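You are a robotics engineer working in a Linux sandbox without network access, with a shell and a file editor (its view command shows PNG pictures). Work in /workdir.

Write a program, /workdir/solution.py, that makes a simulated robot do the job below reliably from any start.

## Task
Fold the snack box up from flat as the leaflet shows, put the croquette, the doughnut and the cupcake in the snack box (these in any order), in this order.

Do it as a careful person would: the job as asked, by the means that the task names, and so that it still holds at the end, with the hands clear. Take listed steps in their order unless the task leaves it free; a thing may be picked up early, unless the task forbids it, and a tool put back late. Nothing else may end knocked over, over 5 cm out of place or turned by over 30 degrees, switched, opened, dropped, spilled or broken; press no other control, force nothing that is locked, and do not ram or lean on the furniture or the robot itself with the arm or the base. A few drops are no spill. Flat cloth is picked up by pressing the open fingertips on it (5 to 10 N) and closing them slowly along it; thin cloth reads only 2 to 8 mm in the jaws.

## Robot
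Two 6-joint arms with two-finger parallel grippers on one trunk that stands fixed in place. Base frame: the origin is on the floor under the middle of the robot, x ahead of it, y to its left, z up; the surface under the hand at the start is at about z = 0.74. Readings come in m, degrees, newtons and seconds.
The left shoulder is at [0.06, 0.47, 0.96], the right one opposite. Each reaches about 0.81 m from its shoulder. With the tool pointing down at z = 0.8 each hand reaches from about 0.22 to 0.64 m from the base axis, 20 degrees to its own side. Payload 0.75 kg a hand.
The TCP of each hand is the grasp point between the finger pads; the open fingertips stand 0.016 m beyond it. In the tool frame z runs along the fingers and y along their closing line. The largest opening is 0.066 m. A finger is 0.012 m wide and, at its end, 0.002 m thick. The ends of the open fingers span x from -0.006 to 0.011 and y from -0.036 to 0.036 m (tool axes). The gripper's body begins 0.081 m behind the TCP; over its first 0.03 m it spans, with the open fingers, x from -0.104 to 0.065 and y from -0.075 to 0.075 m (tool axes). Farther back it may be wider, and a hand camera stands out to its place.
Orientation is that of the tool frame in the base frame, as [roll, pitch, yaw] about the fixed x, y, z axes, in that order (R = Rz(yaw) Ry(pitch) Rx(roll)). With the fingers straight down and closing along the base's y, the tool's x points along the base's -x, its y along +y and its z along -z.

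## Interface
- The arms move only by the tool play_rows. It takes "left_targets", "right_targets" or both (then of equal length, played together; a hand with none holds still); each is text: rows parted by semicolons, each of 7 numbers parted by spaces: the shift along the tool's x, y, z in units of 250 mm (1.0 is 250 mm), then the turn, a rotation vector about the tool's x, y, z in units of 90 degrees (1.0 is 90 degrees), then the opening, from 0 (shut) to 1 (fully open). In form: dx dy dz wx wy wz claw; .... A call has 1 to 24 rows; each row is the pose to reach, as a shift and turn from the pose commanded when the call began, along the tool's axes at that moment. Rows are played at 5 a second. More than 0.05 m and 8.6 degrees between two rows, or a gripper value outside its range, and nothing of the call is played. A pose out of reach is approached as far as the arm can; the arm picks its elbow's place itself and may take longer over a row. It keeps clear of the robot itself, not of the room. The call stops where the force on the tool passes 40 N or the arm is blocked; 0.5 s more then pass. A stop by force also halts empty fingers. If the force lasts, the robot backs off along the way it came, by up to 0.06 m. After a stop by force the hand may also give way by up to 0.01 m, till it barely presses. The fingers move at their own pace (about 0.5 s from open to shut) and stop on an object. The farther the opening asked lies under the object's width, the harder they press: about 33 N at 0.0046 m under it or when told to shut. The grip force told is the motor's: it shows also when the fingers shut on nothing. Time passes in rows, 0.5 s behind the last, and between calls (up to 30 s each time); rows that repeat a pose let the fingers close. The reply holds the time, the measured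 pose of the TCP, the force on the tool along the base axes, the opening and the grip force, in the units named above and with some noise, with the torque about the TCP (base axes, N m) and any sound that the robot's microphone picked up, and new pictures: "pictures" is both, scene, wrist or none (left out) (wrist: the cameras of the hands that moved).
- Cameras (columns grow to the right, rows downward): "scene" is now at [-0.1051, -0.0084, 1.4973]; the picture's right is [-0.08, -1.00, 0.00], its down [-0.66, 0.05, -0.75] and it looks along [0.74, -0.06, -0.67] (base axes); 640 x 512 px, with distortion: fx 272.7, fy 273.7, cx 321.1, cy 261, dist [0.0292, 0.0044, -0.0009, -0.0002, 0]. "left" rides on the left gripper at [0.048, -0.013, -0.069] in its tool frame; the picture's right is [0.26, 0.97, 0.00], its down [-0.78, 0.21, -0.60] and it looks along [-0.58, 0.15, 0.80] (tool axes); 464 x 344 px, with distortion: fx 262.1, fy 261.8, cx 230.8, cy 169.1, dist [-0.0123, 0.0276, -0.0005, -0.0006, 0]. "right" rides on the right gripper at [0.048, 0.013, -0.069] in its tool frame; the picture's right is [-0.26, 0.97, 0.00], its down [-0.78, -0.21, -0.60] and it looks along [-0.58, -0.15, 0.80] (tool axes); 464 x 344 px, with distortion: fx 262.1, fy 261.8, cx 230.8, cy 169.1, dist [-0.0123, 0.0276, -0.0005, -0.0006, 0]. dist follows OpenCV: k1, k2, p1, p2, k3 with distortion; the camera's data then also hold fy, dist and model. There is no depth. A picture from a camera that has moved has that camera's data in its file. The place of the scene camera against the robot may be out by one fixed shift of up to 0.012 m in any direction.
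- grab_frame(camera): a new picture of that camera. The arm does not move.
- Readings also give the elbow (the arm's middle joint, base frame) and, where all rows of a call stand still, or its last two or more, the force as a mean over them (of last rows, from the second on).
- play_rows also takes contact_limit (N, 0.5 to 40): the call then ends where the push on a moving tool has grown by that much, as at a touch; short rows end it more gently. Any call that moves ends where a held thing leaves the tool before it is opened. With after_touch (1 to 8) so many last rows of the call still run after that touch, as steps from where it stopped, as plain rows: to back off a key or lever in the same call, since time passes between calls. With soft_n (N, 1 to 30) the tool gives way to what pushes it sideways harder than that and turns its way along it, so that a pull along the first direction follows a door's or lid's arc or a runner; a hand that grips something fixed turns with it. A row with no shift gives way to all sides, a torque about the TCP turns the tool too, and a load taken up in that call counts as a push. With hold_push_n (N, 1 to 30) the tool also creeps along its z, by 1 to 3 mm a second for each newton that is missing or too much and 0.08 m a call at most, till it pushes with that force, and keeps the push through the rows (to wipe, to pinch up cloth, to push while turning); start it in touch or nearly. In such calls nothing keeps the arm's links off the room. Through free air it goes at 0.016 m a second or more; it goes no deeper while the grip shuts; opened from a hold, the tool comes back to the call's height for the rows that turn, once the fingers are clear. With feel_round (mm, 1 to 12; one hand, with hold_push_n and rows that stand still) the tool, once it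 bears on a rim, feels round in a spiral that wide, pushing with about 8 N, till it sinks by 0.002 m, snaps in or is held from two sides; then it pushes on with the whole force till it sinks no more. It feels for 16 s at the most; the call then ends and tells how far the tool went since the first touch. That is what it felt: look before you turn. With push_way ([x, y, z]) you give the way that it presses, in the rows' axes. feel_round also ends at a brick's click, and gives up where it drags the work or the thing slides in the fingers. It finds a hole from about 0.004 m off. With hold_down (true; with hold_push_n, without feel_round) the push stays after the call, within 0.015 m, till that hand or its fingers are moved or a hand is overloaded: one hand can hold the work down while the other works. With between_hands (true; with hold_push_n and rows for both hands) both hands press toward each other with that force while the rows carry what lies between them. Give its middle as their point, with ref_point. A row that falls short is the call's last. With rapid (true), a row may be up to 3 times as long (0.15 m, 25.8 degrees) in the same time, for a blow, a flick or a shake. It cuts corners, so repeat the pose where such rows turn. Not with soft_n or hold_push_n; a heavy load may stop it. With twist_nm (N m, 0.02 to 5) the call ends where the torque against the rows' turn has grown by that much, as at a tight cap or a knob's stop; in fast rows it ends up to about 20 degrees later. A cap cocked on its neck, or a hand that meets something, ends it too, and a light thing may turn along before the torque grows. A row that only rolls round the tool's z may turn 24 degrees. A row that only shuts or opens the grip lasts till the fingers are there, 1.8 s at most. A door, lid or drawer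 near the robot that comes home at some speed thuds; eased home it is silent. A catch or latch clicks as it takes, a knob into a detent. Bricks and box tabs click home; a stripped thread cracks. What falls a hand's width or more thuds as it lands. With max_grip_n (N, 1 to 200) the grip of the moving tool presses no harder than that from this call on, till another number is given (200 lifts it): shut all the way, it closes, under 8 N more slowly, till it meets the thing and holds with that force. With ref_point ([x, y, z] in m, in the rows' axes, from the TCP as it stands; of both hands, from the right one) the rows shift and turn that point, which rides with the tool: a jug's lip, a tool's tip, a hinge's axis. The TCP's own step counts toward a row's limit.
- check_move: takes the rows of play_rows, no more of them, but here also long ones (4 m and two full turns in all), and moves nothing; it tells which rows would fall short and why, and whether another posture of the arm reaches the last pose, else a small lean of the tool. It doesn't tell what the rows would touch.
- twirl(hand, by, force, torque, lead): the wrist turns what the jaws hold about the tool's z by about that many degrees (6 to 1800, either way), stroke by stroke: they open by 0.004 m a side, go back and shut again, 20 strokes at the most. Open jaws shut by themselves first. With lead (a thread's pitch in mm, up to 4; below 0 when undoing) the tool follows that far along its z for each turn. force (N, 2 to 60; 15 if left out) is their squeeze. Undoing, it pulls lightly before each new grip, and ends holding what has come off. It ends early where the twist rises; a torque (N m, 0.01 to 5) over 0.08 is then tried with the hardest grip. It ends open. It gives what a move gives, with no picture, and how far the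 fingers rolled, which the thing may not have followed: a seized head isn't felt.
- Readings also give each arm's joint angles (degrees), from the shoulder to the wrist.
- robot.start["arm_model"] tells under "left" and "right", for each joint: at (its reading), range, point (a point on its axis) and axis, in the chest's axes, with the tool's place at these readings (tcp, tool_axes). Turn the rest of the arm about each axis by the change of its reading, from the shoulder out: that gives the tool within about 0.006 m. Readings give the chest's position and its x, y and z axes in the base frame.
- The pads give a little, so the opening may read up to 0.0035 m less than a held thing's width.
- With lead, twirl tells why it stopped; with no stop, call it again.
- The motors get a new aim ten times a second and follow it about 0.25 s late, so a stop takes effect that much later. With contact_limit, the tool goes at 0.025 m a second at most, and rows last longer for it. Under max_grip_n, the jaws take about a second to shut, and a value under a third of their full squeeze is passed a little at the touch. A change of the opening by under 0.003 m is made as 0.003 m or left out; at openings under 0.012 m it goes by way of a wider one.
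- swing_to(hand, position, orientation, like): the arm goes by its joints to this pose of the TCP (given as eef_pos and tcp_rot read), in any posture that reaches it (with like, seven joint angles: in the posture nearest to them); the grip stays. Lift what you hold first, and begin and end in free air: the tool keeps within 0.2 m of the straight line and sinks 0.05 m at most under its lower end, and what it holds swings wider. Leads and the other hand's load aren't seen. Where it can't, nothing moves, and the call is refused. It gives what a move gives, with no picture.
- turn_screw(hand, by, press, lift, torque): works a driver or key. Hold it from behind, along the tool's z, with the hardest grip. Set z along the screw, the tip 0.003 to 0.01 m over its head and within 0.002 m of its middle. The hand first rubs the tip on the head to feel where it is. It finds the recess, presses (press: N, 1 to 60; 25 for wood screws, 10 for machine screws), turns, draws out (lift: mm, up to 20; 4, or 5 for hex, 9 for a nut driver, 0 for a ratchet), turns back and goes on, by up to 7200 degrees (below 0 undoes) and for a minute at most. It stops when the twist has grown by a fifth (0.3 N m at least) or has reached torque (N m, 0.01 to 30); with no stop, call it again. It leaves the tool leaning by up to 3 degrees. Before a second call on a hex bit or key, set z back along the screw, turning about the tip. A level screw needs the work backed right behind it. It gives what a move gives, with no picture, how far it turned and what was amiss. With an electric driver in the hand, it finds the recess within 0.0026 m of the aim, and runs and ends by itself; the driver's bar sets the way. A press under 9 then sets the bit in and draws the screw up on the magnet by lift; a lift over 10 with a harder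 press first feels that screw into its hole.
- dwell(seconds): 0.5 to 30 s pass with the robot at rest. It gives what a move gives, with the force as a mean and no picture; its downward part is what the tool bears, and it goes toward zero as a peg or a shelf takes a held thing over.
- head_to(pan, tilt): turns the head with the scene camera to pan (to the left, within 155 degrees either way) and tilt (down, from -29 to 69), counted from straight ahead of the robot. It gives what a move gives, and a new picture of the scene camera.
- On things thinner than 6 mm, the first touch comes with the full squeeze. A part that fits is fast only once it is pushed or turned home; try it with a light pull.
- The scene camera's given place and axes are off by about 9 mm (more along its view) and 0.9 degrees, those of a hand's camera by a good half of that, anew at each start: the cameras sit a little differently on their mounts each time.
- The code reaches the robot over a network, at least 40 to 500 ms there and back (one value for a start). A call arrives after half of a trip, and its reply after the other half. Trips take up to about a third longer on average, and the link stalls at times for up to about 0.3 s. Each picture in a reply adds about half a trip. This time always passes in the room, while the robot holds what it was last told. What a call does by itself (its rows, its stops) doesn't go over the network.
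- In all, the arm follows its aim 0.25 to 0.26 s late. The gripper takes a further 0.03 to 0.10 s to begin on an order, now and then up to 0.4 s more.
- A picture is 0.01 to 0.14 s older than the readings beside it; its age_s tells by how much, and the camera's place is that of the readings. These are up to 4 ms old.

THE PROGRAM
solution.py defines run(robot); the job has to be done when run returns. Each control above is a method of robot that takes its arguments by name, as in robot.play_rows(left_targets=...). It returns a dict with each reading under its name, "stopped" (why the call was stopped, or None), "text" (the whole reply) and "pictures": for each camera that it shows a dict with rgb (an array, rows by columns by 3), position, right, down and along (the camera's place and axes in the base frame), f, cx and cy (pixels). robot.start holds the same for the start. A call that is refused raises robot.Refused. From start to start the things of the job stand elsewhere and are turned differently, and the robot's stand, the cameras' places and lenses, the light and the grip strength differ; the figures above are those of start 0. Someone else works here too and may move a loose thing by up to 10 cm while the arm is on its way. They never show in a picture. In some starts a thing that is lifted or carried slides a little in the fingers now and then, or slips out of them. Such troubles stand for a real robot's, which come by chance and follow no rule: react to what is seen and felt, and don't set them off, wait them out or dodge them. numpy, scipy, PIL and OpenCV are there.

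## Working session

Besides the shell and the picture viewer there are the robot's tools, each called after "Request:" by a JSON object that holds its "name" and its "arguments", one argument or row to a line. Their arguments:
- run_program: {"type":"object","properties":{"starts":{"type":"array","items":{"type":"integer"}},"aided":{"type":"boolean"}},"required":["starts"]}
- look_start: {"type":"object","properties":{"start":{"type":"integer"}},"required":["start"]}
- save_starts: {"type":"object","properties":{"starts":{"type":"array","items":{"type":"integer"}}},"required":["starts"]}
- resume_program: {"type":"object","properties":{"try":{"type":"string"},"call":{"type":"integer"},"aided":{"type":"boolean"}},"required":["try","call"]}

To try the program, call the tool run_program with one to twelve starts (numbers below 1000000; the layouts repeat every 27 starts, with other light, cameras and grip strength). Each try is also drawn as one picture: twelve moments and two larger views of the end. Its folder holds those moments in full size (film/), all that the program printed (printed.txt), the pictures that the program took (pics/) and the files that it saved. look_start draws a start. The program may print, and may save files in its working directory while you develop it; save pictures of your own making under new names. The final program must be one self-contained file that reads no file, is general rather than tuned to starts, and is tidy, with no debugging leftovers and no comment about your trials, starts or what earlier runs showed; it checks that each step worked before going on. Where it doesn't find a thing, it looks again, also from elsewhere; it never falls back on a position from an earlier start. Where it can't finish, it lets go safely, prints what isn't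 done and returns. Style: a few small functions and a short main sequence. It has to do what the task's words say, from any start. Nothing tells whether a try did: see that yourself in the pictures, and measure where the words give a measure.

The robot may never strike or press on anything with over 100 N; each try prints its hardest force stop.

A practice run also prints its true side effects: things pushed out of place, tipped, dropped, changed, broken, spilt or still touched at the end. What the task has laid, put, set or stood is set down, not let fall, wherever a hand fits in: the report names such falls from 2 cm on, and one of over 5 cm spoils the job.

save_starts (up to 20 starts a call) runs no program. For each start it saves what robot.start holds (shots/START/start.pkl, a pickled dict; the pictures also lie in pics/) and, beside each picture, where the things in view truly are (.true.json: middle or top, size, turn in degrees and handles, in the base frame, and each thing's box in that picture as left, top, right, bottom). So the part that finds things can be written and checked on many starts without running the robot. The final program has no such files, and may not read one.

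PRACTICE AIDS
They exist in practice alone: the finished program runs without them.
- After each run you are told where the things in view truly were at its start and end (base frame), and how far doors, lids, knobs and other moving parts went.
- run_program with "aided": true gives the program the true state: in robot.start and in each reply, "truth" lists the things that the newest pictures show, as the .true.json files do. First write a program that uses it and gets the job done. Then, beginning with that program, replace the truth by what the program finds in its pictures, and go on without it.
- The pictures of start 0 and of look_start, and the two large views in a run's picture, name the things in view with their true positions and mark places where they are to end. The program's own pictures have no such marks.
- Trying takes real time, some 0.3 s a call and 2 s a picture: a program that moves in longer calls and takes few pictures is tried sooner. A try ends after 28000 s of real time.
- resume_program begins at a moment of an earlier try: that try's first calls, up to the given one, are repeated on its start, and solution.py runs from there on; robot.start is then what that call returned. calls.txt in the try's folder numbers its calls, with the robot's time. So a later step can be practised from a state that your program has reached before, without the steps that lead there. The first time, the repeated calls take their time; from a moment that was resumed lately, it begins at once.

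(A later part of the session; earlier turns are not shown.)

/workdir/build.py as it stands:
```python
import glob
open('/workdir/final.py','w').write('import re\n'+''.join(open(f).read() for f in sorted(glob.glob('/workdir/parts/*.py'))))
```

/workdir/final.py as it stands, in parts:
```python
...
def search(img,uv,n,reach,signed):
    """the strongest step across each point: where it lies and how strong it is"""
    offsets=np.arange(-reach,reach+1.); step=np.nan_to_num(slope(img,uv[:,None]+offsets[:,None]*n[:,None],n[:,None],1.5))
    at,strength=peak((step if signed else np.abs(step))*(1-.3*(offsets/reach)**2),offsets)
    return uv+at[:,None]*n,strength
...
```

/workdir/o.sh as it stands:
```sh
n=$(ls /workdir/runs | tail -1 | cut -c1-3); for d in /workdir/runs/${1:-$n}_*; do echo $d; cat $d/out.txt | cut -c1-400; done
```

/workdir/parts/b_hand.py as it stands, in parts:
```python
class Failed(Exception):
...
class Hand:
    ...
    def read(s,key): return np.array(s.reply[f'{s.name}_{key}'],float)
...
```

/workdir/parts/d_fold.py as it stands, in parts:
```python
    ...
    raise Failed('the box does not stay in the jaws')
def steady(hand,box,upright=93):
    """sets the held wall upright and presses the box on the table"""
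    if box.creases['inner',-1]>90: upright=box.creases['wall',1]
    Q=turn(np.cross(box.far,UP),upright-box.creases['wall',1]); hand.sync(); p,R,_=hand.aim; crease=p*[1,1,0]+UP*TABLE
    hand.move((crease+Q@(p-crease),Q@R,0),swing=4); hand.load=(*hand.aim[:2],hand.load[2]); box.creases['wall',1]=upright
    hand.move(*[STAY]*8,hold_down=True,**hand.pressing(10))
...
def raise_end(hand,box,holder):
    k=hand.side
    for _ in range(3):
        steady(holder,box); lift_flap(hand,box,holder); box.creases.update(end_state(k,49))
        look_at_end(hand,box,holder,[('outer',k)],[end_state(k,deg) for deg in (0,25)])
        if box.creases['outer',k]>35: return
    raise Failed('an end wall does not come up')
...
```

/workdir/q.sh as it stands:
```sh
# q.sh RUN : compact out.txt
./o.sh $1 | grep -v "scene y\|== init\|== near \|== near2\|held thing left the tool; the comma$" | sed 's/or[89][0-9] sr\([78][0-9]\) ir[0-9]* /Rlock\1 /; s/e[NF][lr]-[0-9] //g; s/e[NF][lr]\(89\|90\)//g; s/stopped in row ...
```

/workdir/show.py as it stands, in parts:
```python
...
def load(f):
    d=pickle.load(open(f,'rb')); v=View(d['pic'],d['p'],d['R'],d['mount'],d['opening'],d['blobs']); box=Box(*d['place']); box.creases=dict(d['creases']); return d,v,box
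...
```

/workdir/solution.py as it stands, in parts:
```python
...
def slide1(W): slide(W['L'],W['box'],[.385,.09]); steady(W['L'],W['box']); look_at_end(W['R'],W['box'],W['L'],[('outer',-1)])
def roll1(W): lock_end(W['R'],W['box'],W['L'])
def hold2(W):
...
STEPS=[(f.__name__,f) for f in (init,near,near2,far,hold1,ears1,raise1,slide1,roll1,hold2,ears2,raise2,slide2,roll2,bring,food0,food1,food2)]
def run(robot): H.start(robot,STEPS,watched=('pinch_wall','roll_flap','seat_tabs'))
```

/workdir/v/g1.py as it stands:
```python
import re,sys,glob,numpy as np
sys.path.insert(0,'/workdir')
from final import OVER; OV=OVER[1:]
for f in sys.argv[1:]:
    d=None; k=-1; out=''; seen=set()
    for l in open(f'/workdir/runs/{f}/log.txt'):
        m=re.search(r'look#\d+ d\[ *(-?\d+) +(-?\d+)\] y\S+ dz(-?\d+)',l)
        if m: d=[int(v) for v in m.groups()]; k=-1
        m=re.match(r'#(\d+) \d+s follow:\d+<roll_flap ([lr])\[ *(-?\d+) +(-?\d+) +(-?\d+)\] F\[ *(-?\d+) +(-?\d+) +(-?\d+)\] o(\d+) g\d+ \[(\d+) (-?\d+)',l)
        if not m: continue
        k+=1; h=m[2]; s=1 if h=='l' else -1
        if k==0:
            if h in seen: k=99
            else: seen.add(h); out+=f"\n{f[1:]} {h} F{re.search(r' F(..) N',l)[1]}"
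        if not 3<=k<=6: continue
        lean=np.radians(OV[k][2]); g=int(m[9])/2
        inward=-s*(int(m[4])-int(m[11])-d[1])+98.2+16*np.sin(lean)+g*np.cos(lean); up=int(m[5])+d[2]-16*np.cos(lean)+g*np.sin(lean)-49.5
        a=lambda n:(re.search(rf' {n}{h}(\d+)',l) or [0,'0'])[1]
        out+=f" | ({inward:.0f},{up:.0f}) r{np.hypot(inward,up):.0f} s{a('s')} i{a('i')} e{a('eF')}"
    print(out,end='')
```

Request:
{"name": "resume_program", "arguments": {
  "try": "072_start0",
  "call": 261,
  "aided": true
}}

```text
start 0: the program ran to its end; ended at 953 s after 221 calls; force stops 0; side effects: snack box back is still touched; picture: runs/073_start0/film.png
truly, at the start (base frame, m): snack box middle [0.482, 0.097, 0.741], turned -136.0 degrees; croquette middle [0.579, -0.261, 0.759], turned -73.0 degrees; snack box inside top [0.485, 0.094, 0.743], turned -136.0 degrees; doughnut middle [0.498, -0.286, 0.756], turned -73.0 degrees; cupcake middle [0.413, -0.312, 0.763], turned -73.0 degrees; snack box right front ear middle [0.33, 0.075, 0.741], turned to 0.0 degrees (shut 90.0, open 0.0); snack box right wall top middle [0.374, -0.007, 0.741], turned to 0.0 degrees (shut 90.0, open 0.0); snack box right inner wall middle [0.355, -0.026, 0.741], turned to 0.0 degrees (shut 90.0, open 0.0); cake tray middle [0.498, -0.286, 0.746], turned -73.0 degrees; snack box right outer wall middle [0.394, 0.012, 0.741], turned to 0.0 degrees (shut 90.0, open 0.0); snack box front wall middle [0.419, 0.162, 0.741], turned to 0.0 degrees (shut 90.0, open 0.0); snack box right back ear middle [0.455, -0.054, 0.741], turned to 0.0 degrees (shut 90.0, open 0.0); snack box back wall middle [0.545, 0.032, 0.741], turned to 0.0 degrees (shut 90.0, open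 0.0); snack box left front ear middle [0.509, 0.248, 0.741], turned to 0.0 degrees (shut 90.0, open 0.0); snack box left outer wall middle [0.57, 0.182, 0.741], turned to 0.0 degrees (shut 90.0, open 0.0)
truly, at the end (base frame, m): snack box middle [0.371, 0.057, 0.742], turned -91.0 degrees; croquette middle [0.579, -0.261, 0.759], turned -73.0 degrees; snack box inside top [0.375, 0.057, 0.743], turned -91.0 degrees; cupcake middle [0.413, -0.312, 0.763], turned -73.0 degrees; snack box back wall middle [0.437, 0.056, 0.766], turned to 90.8 degrees (shut 90.0, open 0.0); snack box left back ear middle [0.44, 0.18, 0.764], turned to 0.1 degrees (shut 90.0, open 0.0); snack box right wall top middle [0.368, -0.071, 0.782], turned to 39.8 degrees (shut 90.0, open 0.0); snack box right inner wall middle [0.369, -0.049, 0.794], turned to 68.1 degrees (shut 90.0, open 0.0); snack box right front ear middle [0.329, -0.04, 0.767], turned to 82.8 degrees (shut 90.0, open 0.0); snack box left outer wall middle [0.374, 0.18, 0.742], turned to 0.4 degrees (shut 90.0, open 0.0); snack box right outer wall middle [0.369, -0.056, 0.76], turned to 51.0 degrees (shut 90.0, open 0.0); snack box right back ear middle [0.406, -0.039, 0.764], turned to 89.1 degrees (shut 90.0, open 0.0); snack box front wall middle [0.302, 0.059, 0.766], turned to 84.5 degrees (shut 90.0, open 0.0); snack box left wall top middle [0.374, 0.207, 0.742], turned to 0.8 degrees (shut 90.0, open 0.0); snack box left inner wall middle [0.375, 0.234, 0.743], turned to 0.8 degrees (shut 90.0, open 0.0); snack box left front ear middle [0.304, 0.183, 0.764], turned to -3.1 degrees (shut 90.0, open 0.0)
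truly, parts that move: snack box right front ear turns from 90 (shut) to 0 (open) degrees: 0 at the start, -15.9 to 136.8 on the way, 82.8 at the end; snack box right wall top turns from 90 (shut) to 0 (open) degrees: 0 at the start, -0.1 to 80.1 on the way, 39.8 at the end; snack box right inner wall turns from 90 (shut) to 0 (open) degrees: 0 at the start, 0 to 113.9 on the way, 68.1 at the end; snack box right outer wall turns from 90 (shut) to 0 (open) degrees: 0 at the start, 0 to 91.3 on the way, 51 at the end; snack box front wall turns from 90 (shut) to 0 (open) degrees: 0 at the start, 0 to 143.7 on the way, 84.5 at the end; snack box right back ear turns from 90 (shut) to 0 (open) degrees: 0 at the start, 0 to 156.9 on the way, 89.1 at the end; snack box back wall turns from 90 (shut) to 0 (open) degrees: 0 at the start, 0 to 127.5 on the way, 90.8 at the end; snack box left front ear turns from 90 (shut) to 0 (open) degrees: 0 at the start, -15.9 to 0.1 on the way, -3.1 at the end
```

```bash
cd /workdir && ./q.sh 073 ; python3 v/g1.py 073_start0 072_start0 072_start9 072_start23 072_start5; echo; cat r.sh; grep -n "roll_flap" runs/073_start0/log.txt | head -22 | cut -c1-190
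```

```text
/workdir/runs/073_start0
 roll_flap #288 1.0 o8 [378 66 y0] F92 N84 Rlock70 
 seat_tabs #308 o3 [377 64 y0] F92 N86 or48 sr45 ir78 eNr84
 roll_flap #344 1.0 o8 [371 54 y1] F91 N91 or90 sr68 ir112 
 seat_tabs #365 o5 [373 59 y0] F91 N86 or46 sr44 ir78 eNr83
 roll_flap #400 1.0 o8 [370 54 y0] F91 N91 or90 sr68 ir112 
 seat_tabs #421 o4 [373 57 y0] F91 N86 or46 sr43 ir80 eNr83
 roll_flap #459 1.0 o8 [366 46 y1] F91 N91 or90 sr67 ir113 
 seat_tabs #478 o3 [371 56 y-1] F91 N86 or44 sr45 ir79 eNr83
FAILED roll1 an end wall does not lock [371 57 y-1] F91 N84 or51 sr40 ir68 eNr83

# r.sh RUN START : roll lines
grep "roll_flap\|seat_tabs" runs/$(printf %03d $1)_start$2/log.txt | grep -v "settle\|^>>" | sed 's/^#\([0-9]*\) [0-9]*s [a-z_]*:[0-9]*<*[a-z_]*/\1/; s/stopped.*heard/heard/; s/stopped.*//; s/e[NF][lr]-[0-9] //g; s/e[NF][lr]\(8[89]\|9[01]\)//g; s/ g[0-9]*//; s/ \[[0-9 ]*y[-0-9 t]*\]//; s/\([lr]\)\[[0-9]* /\1[/' | tr -s ' ' | sed -n "${3:-1},${4:-200}p"
8:#269 560s roll_flap:451<lock_end r[ 377 -134 91] F[1 1 1] o0 g26 [380 72 y0] F92 N84 or48 eFr92 eNr82 
9:#270 561s settle:226<roll_flap r[ 374 -124 64] F[-3 -2 1] o0 g26 [380 72 y0] F92 N84 or48 eFr92 eNr82 
10:#271 562s settle:229<roll_flap r[ 380 -119 68] F[-4 0 -1] o0 g26 [380 72 y0] F92 N84 or48 eFr92 eNr82 
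11:#272 564s follow:234<roll_flap r[381 -88 72] F[-2 -3 1] o0 g26 [380 72 y0] F92 N83 or57 eFr92 eNr83 
12:#273 566s follow:234<roll_flap r[381 -77 74] F[-2 -3 0] o25 g0 [380 71 y0] F92 N82 or69 sr2 ir2 eFr92 eNr86 
13:#274 568s follow:234<roll_flap r[381 -68 70] F[-2 -4 1] o50 g0 [380 71 y0] F92 N82 or84 sr2 ir2 eFr92 eNr88 
14:#275 570s follow:234<roll_flap r[382 -56 69] F[-4 -5 3] o50 g0 [380 71 y0] F92 N82 or91 sr8 ir5 eFr92 eNr91 
15:#276 571s follow:234<roll_flap r[388 -52 67] F[-4 -9 4] o50 g0 [380 72 y0] F92 N82 or91 sr18 ir9 eFr108 eNr97 
16:#277 573s follow:234<roll_flap r[387 -44 65] F[-1 -8 5] o50 g0 [380 72 y0] F92 N82 or91 sr45 ir10 eFr109 eNr97 
17:#278 574s follow:234<roll_flap r[386 -40 64] F[ -1 -10 8] o50 g0 [380 72 y-1] F92 N82 or91 sr59 ir14 eFr107 eNr96 
18:#279 576s follow:234<roll_flap r[385 -32 60] F[-1 -5 8] o50 g0 [380 72 y-1] F92 N82 or91 sr65 ir39 eFr93 eNr94 
19:#280 578s follow:234<roll_flap r[376 -26 46] F[-2 -2 4] o50 g1 [380 72 y-1] F92 N84 or87 sr80 ir55 eFr92 eNr89 
20:#281 579s follow:234<roll_flap r[374 -24 36] F[-2 -2 4] o47 g1 [381 72 y-1] F92 N84 or88 sr78 ir74 eFr92 eNr89 
21:#282 581s follow:234<roll_flap r[374 -27 21] F[-2 -1 2] o45 g1 [381 72 y-1] F92 N84 or88 sr76 ir89 eFr90 eNr89 
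22:#283 583s roll_flap:453<lock_end r[374 -26 21] F[-1 0 1] o33 g1 [380 69 y0] F92 N84 or89 sr75 ir93 eFr90 eNr89 
23:#284 584s roll_flap:453<lock_end r[373 -25 21] F[0 2 2] o23 g0 [378 67 y0] F92 N84 or89 sr74 ir96 eFr90 eNr90 
24:#285 586s roll_flap:453<lock_end r[371 -24 21] F[-2 0 2] o16 g1 [377 66 y0] F92 N84 or89 sr72 ir100 eFr90 eNr90 
25:#286 588s roll_flap:453<lock_end r[371 -25 21] F[-2 -4 4] o11 g5 [377 66 y0] F92 N84 or90 sr70 ir108 eFr90 eNr90 
26:#287 589s roll_flap:453<lock_end r[371 -26 21] F[1 1 7] o8 g26 [378 66 y0] F92 N84 or90 sr70 ir111 eFr90 eNr90 
27:#288 591s roll_flap:453<lock_end r[371 -26 21] F[1 1 4] o8 g27 [378 66 y0] F92 N84 or90 sr70 ir111 eFr90 eNr90 
28:>>   roll_flap #288 1.0 o8 [378 66 y0] F92 N84 or90 sr70 ir111 eFr90 eNr90
64:#322 660s roll_flap:451<lock_end r[381 -96 105] F[ 0 -1 2] o40 g0 [378 65 y-1] F91 N85 or52 sr43 ir66 eFr90 eNl-3 eNr83 Traceback (most recent call last):
  File "/workdir/v/g1.py", line 17, in <module>
    inward=-s*(int(m[4])-int(m[11])-d[1])+98.2+16*np.sin(lean)+g*np.cos(lean); up=int(m[5])+d[2]-16*np.cos(lean)+g*np.sin(lean)-49.5
                                    ~^^^
TypeError: 'NoneType' object is not subscriptable
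```

```bash
cd /workdir && cat > v/g2.py <<'E'
import re,sys
for f in sys.argv[1:]:
    out=''; seen=set(); on=False
    for l in open(f'/workdir/runs/{f}/log.txt'):
        m=re.match(r'#(\d+) \d+s (follow:\d+<roll_flap|roll_flap:\d+<lock_end) ([lr])\[',l)
        if l.startswith('>>   roll_flap'): seen.add(h); on=False
        if not m: continue
        h=m[3]
        if h in seen: continue
        a=lambda n:(re.search(rf' {n}(\d+)',l) or [0,'0'])[1]
        if not on: on=True; out+=f"\n{f[1:]} {h} F{a('F')} N{a('N')}:"; last=None
        s=f" {a('o'+h)}/{a('s'+h)}/{a('i'+h)}"+(f"n{a('N')}" if h=='r' else '')
        if int(a('s'+h))>12 and s!=last and int(a('s'+h))+int(a('i'+h))<172: out+=s
        last=s
    print(out,end='')
E
python3 v/g2.py $(cd runs; ls -d 06[5-9]_* 07*_*)
```

```text
65_start12 r F90 N85: 91/21/12n82 91/50/12n82 90/84/10n84 90/100/16n86 90/99/47n86 90/99/56n86 90/98/59n86 89/92/69n86 89/80/87n86 89/75/95n86
65_start12 l F92 N92: 91/34/12 91/68/10 90/92/10 90/100/23 90/100/48 90/99/54 90/99/55 89/96/64 89/74/96 89/75/96
66_start7 r F89 N82: 91/26/12n82 91/52/12n82 86/89/12n84 87/96/22n85 89/99/60n86 89/98/60n86 89/98/61n86 89/80/88n84
66_start7 l F92 N91: 91/23/13 90/54/12 88/85/11 88/99/18 88/99/49 89/99/59 89/98/59 88/77/88 88/79/85
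67_start21 r F88 N81: 91/24/13n78 90/49/12n78 85/72/24n80 86/68/70n82 88/80/84n84 89/79/89n84 89/78/92n84 89/76/94n84
67_start21 l F92 N91: 91/28/13 90/53/12 89/80/12 86/93/22 88/99/39 89/99/53 89/99/59 89/98/60 89/93/68 89/92/69 89/90/73 89/88/76 88/87/77 88/86/78
68_start21 r F88 N78: 91/22/13n76 90/48/13n76 86/57/40n78 88/45/88n79 88/45/100n80 89/51/112n82 90/52/114n82 90/52/118n83
69_start21 r F90 N81: 91/25/12n78 91/52/12n78 91/78/12n83 91/100/14n86 90/99/53n86 90/99/58n86 89/98/60n86 89/98/61n86 89/94/66n85 89/76/93n84
69_start21 l F90 N89: 91/29/12 91/56/11 90/78/9 90/99/9 90/100/32 90/100/53 90/99/57 89/98/60 89/93/67 89/92/68 89/90/73 89/80/88
72_start0 r F92 N84: 91/30/11n82 91/60/11n82 91/65/29n82 90/67/55n82 88/79/70n84 88/77/85n84 88/76/90n84 89/74/95n84
72_start1 r F92 N84: 91/34/11n81 91/60/10n82 90/66/28n82 90/67/51n82 90/70/77n83 89/72/87n83 88/72/93n83 89/71/98n83
72_start23 r F91 N84: 91/23/11n81 91/55/11n81 91/80/10n83 90/99/14n86 91/99/46n87 90/99/57n87 90/98/58n87 89/97/62n86
72_start23 l F90 N88: 91/26/12 91/52/12 90/80/9 90/99/12 90/100/41 90/99/57 89/98/60 89/97/62 89/81/86
72_start5 r F89 N84: 91/29/11n81 91/57/10n81 91/78/11n83 90/98/12n86 90/99/39n86 90/98/58n86 89/98/61n86 89/78/90n86
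72_start5 l F90 N89: 91/34/12 91/56/10 90/76/10 90/96/10 89/99/29 89/99/52 89/99/58 89/98/60 89/91/71
72_start9 r F89 N78: 91/31/11n78 91/57/10n79 91/76/13n82 91/73/37n83 89/98/43n86 89/98/60n86 89/97/62n86 89/78/90n86
72_start9 l F90 N88: 91/35/12 91/59/10 90/82/9 90/99/10 91/100/28 90/100/48 90/100/53 90/99/58 89/94/67
73_start0 r F92 N84: 91/18/9n82 91/45/10n82 91/59/14n82 91/65/39n82 87/80/55n84 88/78/74n84 88/76/89n84 89/75/93n84 89/74/96n84
```

```bash
cd /workdir && for r in 072_start0 072_start1 073_start0 072_start23 072_start5 072_start9 069_start21; do echo $r; grep "follow:[0-9]*<roll_flap r" runs/$r/log.txt | sed -n 4,9p | sed 's/^#\([0-9]*\) [0-9]*s [a-z_]*:[0-9]*<*[a-z_]*/\1/; s/ g[0-9]*//; s/e[NF]l-*[0-9]* //g; s/stopped.*//' | tr -s ' '; done; python3 - <<'E'
import pickle,glob
for r in ('072_start0','072_start1','072_start23','072_start5','072_start9'):
    for f in sorted(glob.glob(f'/workdir/runs/{r}/look*.pkl')):
        c=pickle.load(open(f,'rb'))
        if c['free']==[('wall',1),('outer',-1)] or ('outer',-1) in c['free']: last=c
    print(r,{k:v for k,v in last['true'].items() if k[0]=='wall'})
E
```

```text
072_start0
279 r[383 -55 75] F[-2 -6 2] o50 [381 70 y0] F92 N82 or91 sr10 ir7 eFr92 eNr91 
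280 r[385 -45 71] F[-2 -7 4] o50 [381 70 y0] F92 N82 or91 sr30 ir11 eFr98 eNr94 
281 r[383 -34 65] F[-1 -6 5] o52 [381 70 y0] F92 N82 or91 sr60 ir11 eFr101 eNr94 
282 r[381 -24 60] F[-2 -5 5] o52 [381 70 y0] F92 N82 or91 sr65 ir29 eFr92 eNr93 
283 r[378 -22 50] F[-1 -2 5] o53 [381 70 y0] F92 N82 or90 sr67 ir55 eFr92 eNr93 
284 r[374 -23 37] F[-2 -2 3] o47 [381 70 y0] F92 N84 or88 sr79 ir70 eFr92 eNr89 
072_start1
319 r[398 -47 69] F[-2 -6 1] o50 [393 80 y1] F92 N81 or90 sr9 ir6 eFr90 eNr90 
320 r[399 -35 65] F[-4 -9 3] o50 [393 80 y1] F92 N81 or91 sr34 ir11 eFr90 eNr91 
321 r[398 -22 62] F[-2 -6 2] o53 [393 80 y1] F92 N82 or91 sr60 ir10 eFr90 eNr93 
322 r[397 -16 56] F[-1 -5 5] o53 [394 80 y1] F92 N82 or90 sr66 ir28 eFr90 eNr94 
323 r[394 -12 47] F[-1 -4 5] o53 [394 80 y1] F92 N82 or90 sr67 ir51 eFr90 eNr93 
324 r[388 -14 32] F[-1 -3 4] o48 [394 80 y1] F92 N83 or90 sr70 ir77 eFr90 eNr92 
073_start0
275 r[382 -56 69] F[-4 -5 3] o50 [380 71 y0] F92 N82 or91 sr8 ir5 eFr92 eNr91 
276 r[388 -52 67] F[-4 -9 4] o50 [380 72 y0] F92 N82 or91 sr18 ir9 eFr108 eNr97 
277 r[387 -44 65] F[-1 -8 5] o50 [380 72 y0] F92 N82 or91 sr45 ir10 eFr109 eNr97 
278 r[386 -40 64] F[ -1 -10 8] o50 [380 72 y-1] F92 N82 or91 sr59 ir14 eFr107 eNr96 
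279 r[385 -32 60] F[-1 -5 8] o50 [380 72 y-1] F92 N82 or91 sr65 ir39 eFr93 eNr94 
280 r[376 -26 46] F[-2 -2 4] o50 [380 72 y-1] F92 N84 or87 sr80 ir55 eFr92 eNr89 
072_start23
290 r[388 -42 68] F[-4 -6 1] o50 [398 81 y-1] F91 N81 or91 sr8 ir6 eFr90 eNr90 
291 r[394 -34 66] F[-3 -7 2] o49 [398 81 y-1] F91 N81 or91 sr23 ir11 eFr98 eNr93 
292 r[395 -26 59] F[-3 -8 3] o52 [398 81 y-1] F91 N81 or91 sr55 ir11 eFr103 eNr94 
293 r[391 -13 54] F[ 0 -5 4] o55 [398 81 y-1] F91 N83 or91 sr80 ir10 eFr102 eNr97 
294 r[390 -11 47] F[ 0 -3 4] o52 [398 81 y-1] F91 N86 or90 sr99 ir14 eFr93 eNr92 
295 r[384 -13 33] F[-1 -2 3] o50 [398 81 y-1] F91 N87 or91 sr99 ir46 eFr93 eNr92 
072_start5
310 r[383 -48 70] F[-4 -6 2] o49 [386 75 y1] F89 N81 or91 sr8 ir6 eFr93 eNr91 
311 r[387 -37 68] F[-4 -9 2] o49 [387 75 y1] F89 N81 or91 sr29 ir11 eFr103 eNr94 
312 r[387 -26 63] F[-2 -7 3] o52 [387 75 y0] F89 N81 or91 sr57 ir10 eFr107 eNr95 
313 r[383 -16 56] F[-2 -4 4] o55 [387 75 y0] F89 N83 or91 sr78 ir11 eFr105 eNr97 
314 r[380 -16 49] F[ 0 -4 3] o52 [387 75 y0] F89 N86 or90 sr98 ir12 eFr94 eNr91 
315 r[378 -16 37] F[-3 -2 3] o50 [387 75 y0] F89 N86 or90 sr99 ir39 eFr93 eNr91 
072_start9
283 r[386 -51 71] F[-2 -5 2] o50 [384 74 y0] F89 N78 or91 sr8 ir5 eFr93 eNr91 
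284 r[387 -38 67] F[-4 -7 3] o50 [384 74 y0] F89 N78 or91 sr31 ir11 eFr108 eNr94 
285 r[388 -28 62] F[-2 -7 4] o53 [384 74 y0] F89 N79 or91 sr57 ir10 eFr110 eNr98 
286 r[388 -22 57] F[-2 -5 5] o53 [384 74 y0] F89 N82 or91 sr76 ir13 eFr110 eNr100 
287 r[388 -19 53] F[-3 -6 7] o53 [384 74 y0] F89 N83 or91 sr73 ir37 eFr109 eNr98 
288 r[383 -19 37] F[-2 -2 4] o47 [384 74 y0] F89 N86 or89 sr98 ir43 eFr91 eNr90 
069_start21
286 r[389 -42 71] F[-3 -6 2] o50 [393 78 y1] F90 N78 or91 sr10 ir7 eFr90 eNr91 
287 r[393 -32 69] F[-2 -7 3] o49 [393 78 y1] F90 N78 or91 sr25 ir12 eFr97 eNr92 
288 r[392 -22 64] F[-2 -6 4] o52 [393 78 y1] F90 N78 or91 sr52 ir12 eFr100 eNr96 
289 r[392 -14 57] F[ 0 -4 5] o55 [393 78 y1] F90 N83 or91 sr78 ir12 eFr100 eNr99 
290 r[391 -11 52] F[ 1 -4 6] o52 [393 78 y1] F90 N86 or91 sr100 ir14 eFr92 eNr91 
291 r[383 -11 35] F[-1 -1 4] o49 [393 78 y1] F90 N86 or90 sr99 ir53 eFr91 eNr90 
072_start0 {('wall', 1): 91.5, ('wall', -1): 80.3}
072_start1 {('wall', 1): 92.0, ('wall', -1): 78.9}
072_start23 {('wall', 1): 90.5, ('wall', -1): 79.1}
072_start5 {('wall', 1): 88.5, ('wall', -1): 78.1}
072_start9 {('wall', 1): 88.7, ('wall', -1): 81.4}
```

```bash
cd /workdir && for r in 065_start12 066_start7 067_start21 072_start23; do echo $r; grep "follow:[0-9]*<roll_flap l" runs/$r/log.txt | sed -n 4,8p | sed 's/^#\([0-9]*\) [0-9]*s [a-z_]*:[0-9]*<*[a-z_]*/\1/; s/ g[0-9]*//; s/e[NF]r-*[0-9]* //g; s/stopped.*//; s/or.*ir[0-9]*//' | tr -s ' '; done; for r in 072_start0 072_start1 072_start23 072_start5 072_start9 072_start3; do grep "look#.* F[0-9]*/" runs/$r/log.txt | tail -n +5 | sed 's/.* F\([0-9]*\/[0-9]*\).*/\1/' | tr '\n' ' '; echo; done
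```

```text
065_start12
419 l[436 192 77] F[-2 3 0] o49 [434 74 y-2] F92 N92 ol91 eFl99 eNl90 
420 l[436 178 74] F[-3 5 2] o49 [434 74 y-2] F92 N91 ol91 eFl99 eNl91 
421 l[434 163 60] F[-2 4 3] o52 [434 74 y-2] F92 N91 ol91 eFl99 eNl91 
422 l[432 162 49] F[-1 2 4] o53 [434 74 y-2] F92 N91 ol90 eFl99 eNl90 
423 l[432 164 41] F[0 0 4] o53 [434 74 y-2] F92 N91 ol90 eFl99 eNl90 
066_start7
398 l[421 206 84] F[-1 2 0] o50 [417 87 y-3] F92 N91 ol91 eFl92 eNl90 
399 l[422 192 81] F[-2 3 2] o50 [418 87 y-3] F92 N91 ol91 eFl92 eNl90 
400 l[420 181 68] F[0 2 5] o53 [417 87 y-3] F92 N91 ol90 eFl92 eNl90 
401 l[418 180 55] F[0 1 2] o53 [417 87 y-3] F92 N91 ol88 eFl92 eNl90 
402 l[418 180 49] F[-1 1 5] o53 [417 87 y-3] F92 N91 ol88 eFl91 eNl90 
067_start21
396 l[422 204 90] F[-3 3 1] o50 [416 87 y-2] F92 N90 ol90 eFl90 eNl90 
397 l[422 190 84] F[-2 3 4] o50 [416 87 y-2] F92 N90 ol91 eFl90 eNl90 
398 l[420 181 72] F[-1 1 4] o51 [416 87 y-2] F92 N90 ol90 eFl90 eNl90 
399 l[419 180 58] F[0 1 4] o54 [416 87 y-2] F92 N89 ol89 eFl90 eNl90 
400 l[418 181 51] F[-4 2 6] o52 [416 87 y-2] F92 N89 ol86 eFl90 eNl89 
072_start23
410 l[394 207 71] F[-3 4 1] o50 [392 84 y-1 t1] F90 N88 ol90 eFl90 eNl90 
411 l[397 196 68] F[-4 5 2] o50 [392 84 y-1] F90 N88 ol91 eFl90 eNl90 
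412 l[398 188 61] F[-2 6 2] o53 [392 84 y-1] F90 N88 ol91 eFl90 eNl90 
413 l[395 175 55] F[-2 3 2] o53 [392 84 y-1] F90 N88 ol90 eFl90 eNl90 
414 l[394 175 47] F[-1 2 4] o53 [392 84 y-1] F90 N88 ol90 eFl90 eNl90 
23/20 77/75 92/90 92/90 93/91 94/92 
5/7 12/17 19/23 17/22 78/76 88/87 88/88 94/92 93/92 
15/14 24/24 77/76 86/85 87/86 95/92 93/90 
15/15 26/23 77/75 91/89 94/89 92/89 96/91 94/88 
24/23 76/74 91/88 90/88 91/88 97/92 92/89 
26/23 77/75 86/85 86/86 85/85 87/86 87/86 
```

```bash
cd /workdir && sed -i "s/^def roll1(W): lock_end/def roll1(W): steady(W['L'],W['box'],90); lock_end/; s/H.start(robot,STEPS,watched/H.start(robot,STEPS,until='roll1',watched/" solution.py && sed -i 's/^def steady(hand,box,upright=93)/def steady(hand,box,upright=90)/' parts/d_fold.py && python3 build.py; grep -n roll1 solution.py
```

```text
15:def roll1(W): steady(W['L'],W['box'],90); lock_end(W['R'],W['box'],W['L'])
27:STEPS=[(f.__name__,f) for f in (init,near,near2,far,hold1,ears1,raise1,slide1,roll1,hold2,ears2,raise2,slide2,roll2,bring,food0,food1,food2)]
28:def run(robot): H.start(robot,STEPS,until='roll1',watched=('pinch_wall','roll_flap','seat_tabs'))
```

Request:
{"name": "resume_program", "arguments": {
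  "try": "072_start0",
  "call": 261,
  "aided": true
}}

```text
start 0: the program ran to its end; ended at 622 s after 44 calls; force stops 0; side effects: snack box back is still touched; picture: runs/074_start0/film.png
truly, at the start (base frame, m): snack box middle [0.482, 0.097, 0.741], turned -136.0 degrees; croquette middle [0.579, -0.261, 0.759], turned -73.0 degrees; snack box inside top [0.485, 0.094, 0.743], turned -136.0 degrees; doughnut middle [0.498, -0.286, 0.756], turned -73.0 degrees; cupcake middle [0.413, -0.312, 0.763], turned -73.0 degrees; snack box right front ear middle [0.33, 0.075, 0.741], turned to 0.0 degrees (shut 90.0, open 0.0); snack box right wall top middle [0.374, -0.007, 0.741], turned to 0.0 degrees (shut 90.0, open 0.0); snack box right inner wall middle [0.355, -0.026, 0.741], turned to 0.0 degrees (shut 90.0, open 0.0); cake tray middle [0.498, -0.286, 0.746], turned -73.0 degrees; snack box right outer wall middle [0.394, 0.012, 0.741], turned to 0.0 degrees (shut 90.0, open 0.0); snack box front wall middle [0.419, 0.162, 0.741], turned to 0.0 degrees (shut 90.0, open 0.0); snack box right back ear middle [0.455, -0.054, 0.741], turned to 0.0 degrees (shut 90.0, open 0.0); snack box back wall middle [0.545, 0.032, 0.741], turned to 0.0 degrees (shut 90.0, open 0.0); snack box left front ear middle [0.509, 0.248, 0.741], turned to 0.0 degrees (shut 90.0, open 0.0); snack box left outer wall middle [0.57, 0.182, 0.741], turned to 0.0 degrees (shut 90.0, open 0.0)
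truly, at the end (base frame, m): snack box middle [0.377, 0.064, 0.742], turned -90.0 degrees; croquette middle [0.579, -0.261, 0.759], turned -73.0 degrees; snack box inside top [0.381, 0.064, 0.743], turned -90.0 degrees; doughnut middle [0.498, -0.286, 0.756], turned -73.0 degrees; cupcake middle [0.413, -0.312, 0.763], turned -73.0 degrees; snack box back wall middle [0.444, 0.064, 0.766], turned to 88.3 degrees (shut 90.0, open 0.0); snack box left back ear middle [0.445, 0.188, 0.764], turned to 0.1 degrees (shut 90.0, open 0.0); snack box right front ear middle [0.339, -0.031, 0.766], turned to 89.5 degrees (shut 90.0, open 0.0); snack box right wall top middle [0.377, -0.031, 0.79], turned to 93.7 degrees (shut 90.0, open 0.0); snack box left outer wall middle [0.378, 0.187, 0.742], turned to 0.8 degrees (shut 90.0, open 0.0); snack box right outer wall middle [0.377, -0.034, 0.766], turned to 89.4 degrees (shut 90.0, open 0.0); snack box right inner wall middle [0.377, -0.027, 0.766], turned to 85.4 degrees (shut 90.0, open 0.0); snack box front wall middle [0.31, 0.064, 0.766], turned to 87.9 degrees (shut 90.0, open 0.0); snack box left wall top middle [0.378, 0.214, 0.742], turned to 1.2 degrees (shut 90.0, open 0.0); snack box left inner wall middle [0.378, 0.241, 0.744], turned to 1.2 degrees (shut 90.0, open 0.0); snack box left front ear middle [0.309, 0.189, 0.765], turned to -3.2 degrees (shut 90.0, open 0.0)
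truly, parts that move: snack box right front ear turns from 90 (shut) to 0 (open) degrees: 0 at the start, 0 to 97.3 on the way, 89.5 at the end; snack box right wall top turns from 90 (shut) to 0 (open) degrees: 0 at the start, 0 to 98.3 on the way, 93.7 at the end; snack box right inner wall turns from 90 (shut) to 0 (open) degrees: 0 at the start, 0 to 108.4 on the way, 85.4 at the end; snack box right outer wall turns from 90 (shut) to 0 (open) degrees: 0 at the start, 0 to 91.3 on the way, 89.4 at the end; snack box front wall turns from 90 (shut) to 0 (open) degrees: 0 at the start, 0 to 91.8 on the way, 87.9 at the end; snack box right back ear turns from 90 (shut) to 0 (open) degrees: 0 at the start, 0 to 108.3 on the way, 89.6 at the end; snack box back wall turns from 90 (shut) to 0 (open) degrees: 0 at the start, 0 to 91.5 on the way, 88.3 at the end; snack box left front ear turns from 90 (shut) to 0 (open) degrees: 0 at the start, -3.2 to 0 on the way, -3.2 at the end
```

```bash
cd /workdir && ./q.sh 074; python3 v/g2.py 074_start0
```

```text
/workdir/runs/074_start0
 roll_flap #291 1.0 o8 [379 66 y0] F88 N86 Rlock75 
 ! #295 605s let_go:368<seat_tabs r[358 -39 94] F[ 0 0 -2] o27 g0 [377 64 y0 t3] F91 N88 Rlock81 heard: click, click
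 seat_tabs #303 o3 [377 64 y0] F88 N88 or89 sr94 ir85 
== roll1 #305 621s [377 64 y0] F88 N88 or89 sr94 ir85 

74_start0 r F88 N85: 91/17/10n82 91/46/10n82 91/73/10n82 91/80/17n83 88/94/35n85 89/98/54n86 89/98/60n86 89/98/61n86 89/94/67n86
```

```bash
cd /workdir && sed -i "s/^def roll1(W): steady(W\['L'\],W\['box'\],90); lock_end/def roll1(W): lock_end/; s/until='roll1',//" solution.py && python3 - <<'E'
s=open('/workdir/parts/d_fold.py').read()
a="        steady(holder,box)\n    raise Failed('an end wall does not lock')"
assert a in s
open('/workdir/parts/d_fold.py','w').write(s.replace(a,"        steady(holder,box,87)\n    raise Failed('an end wall does not lock')"))
E
python3 build.py
```

```text
(no output)
```

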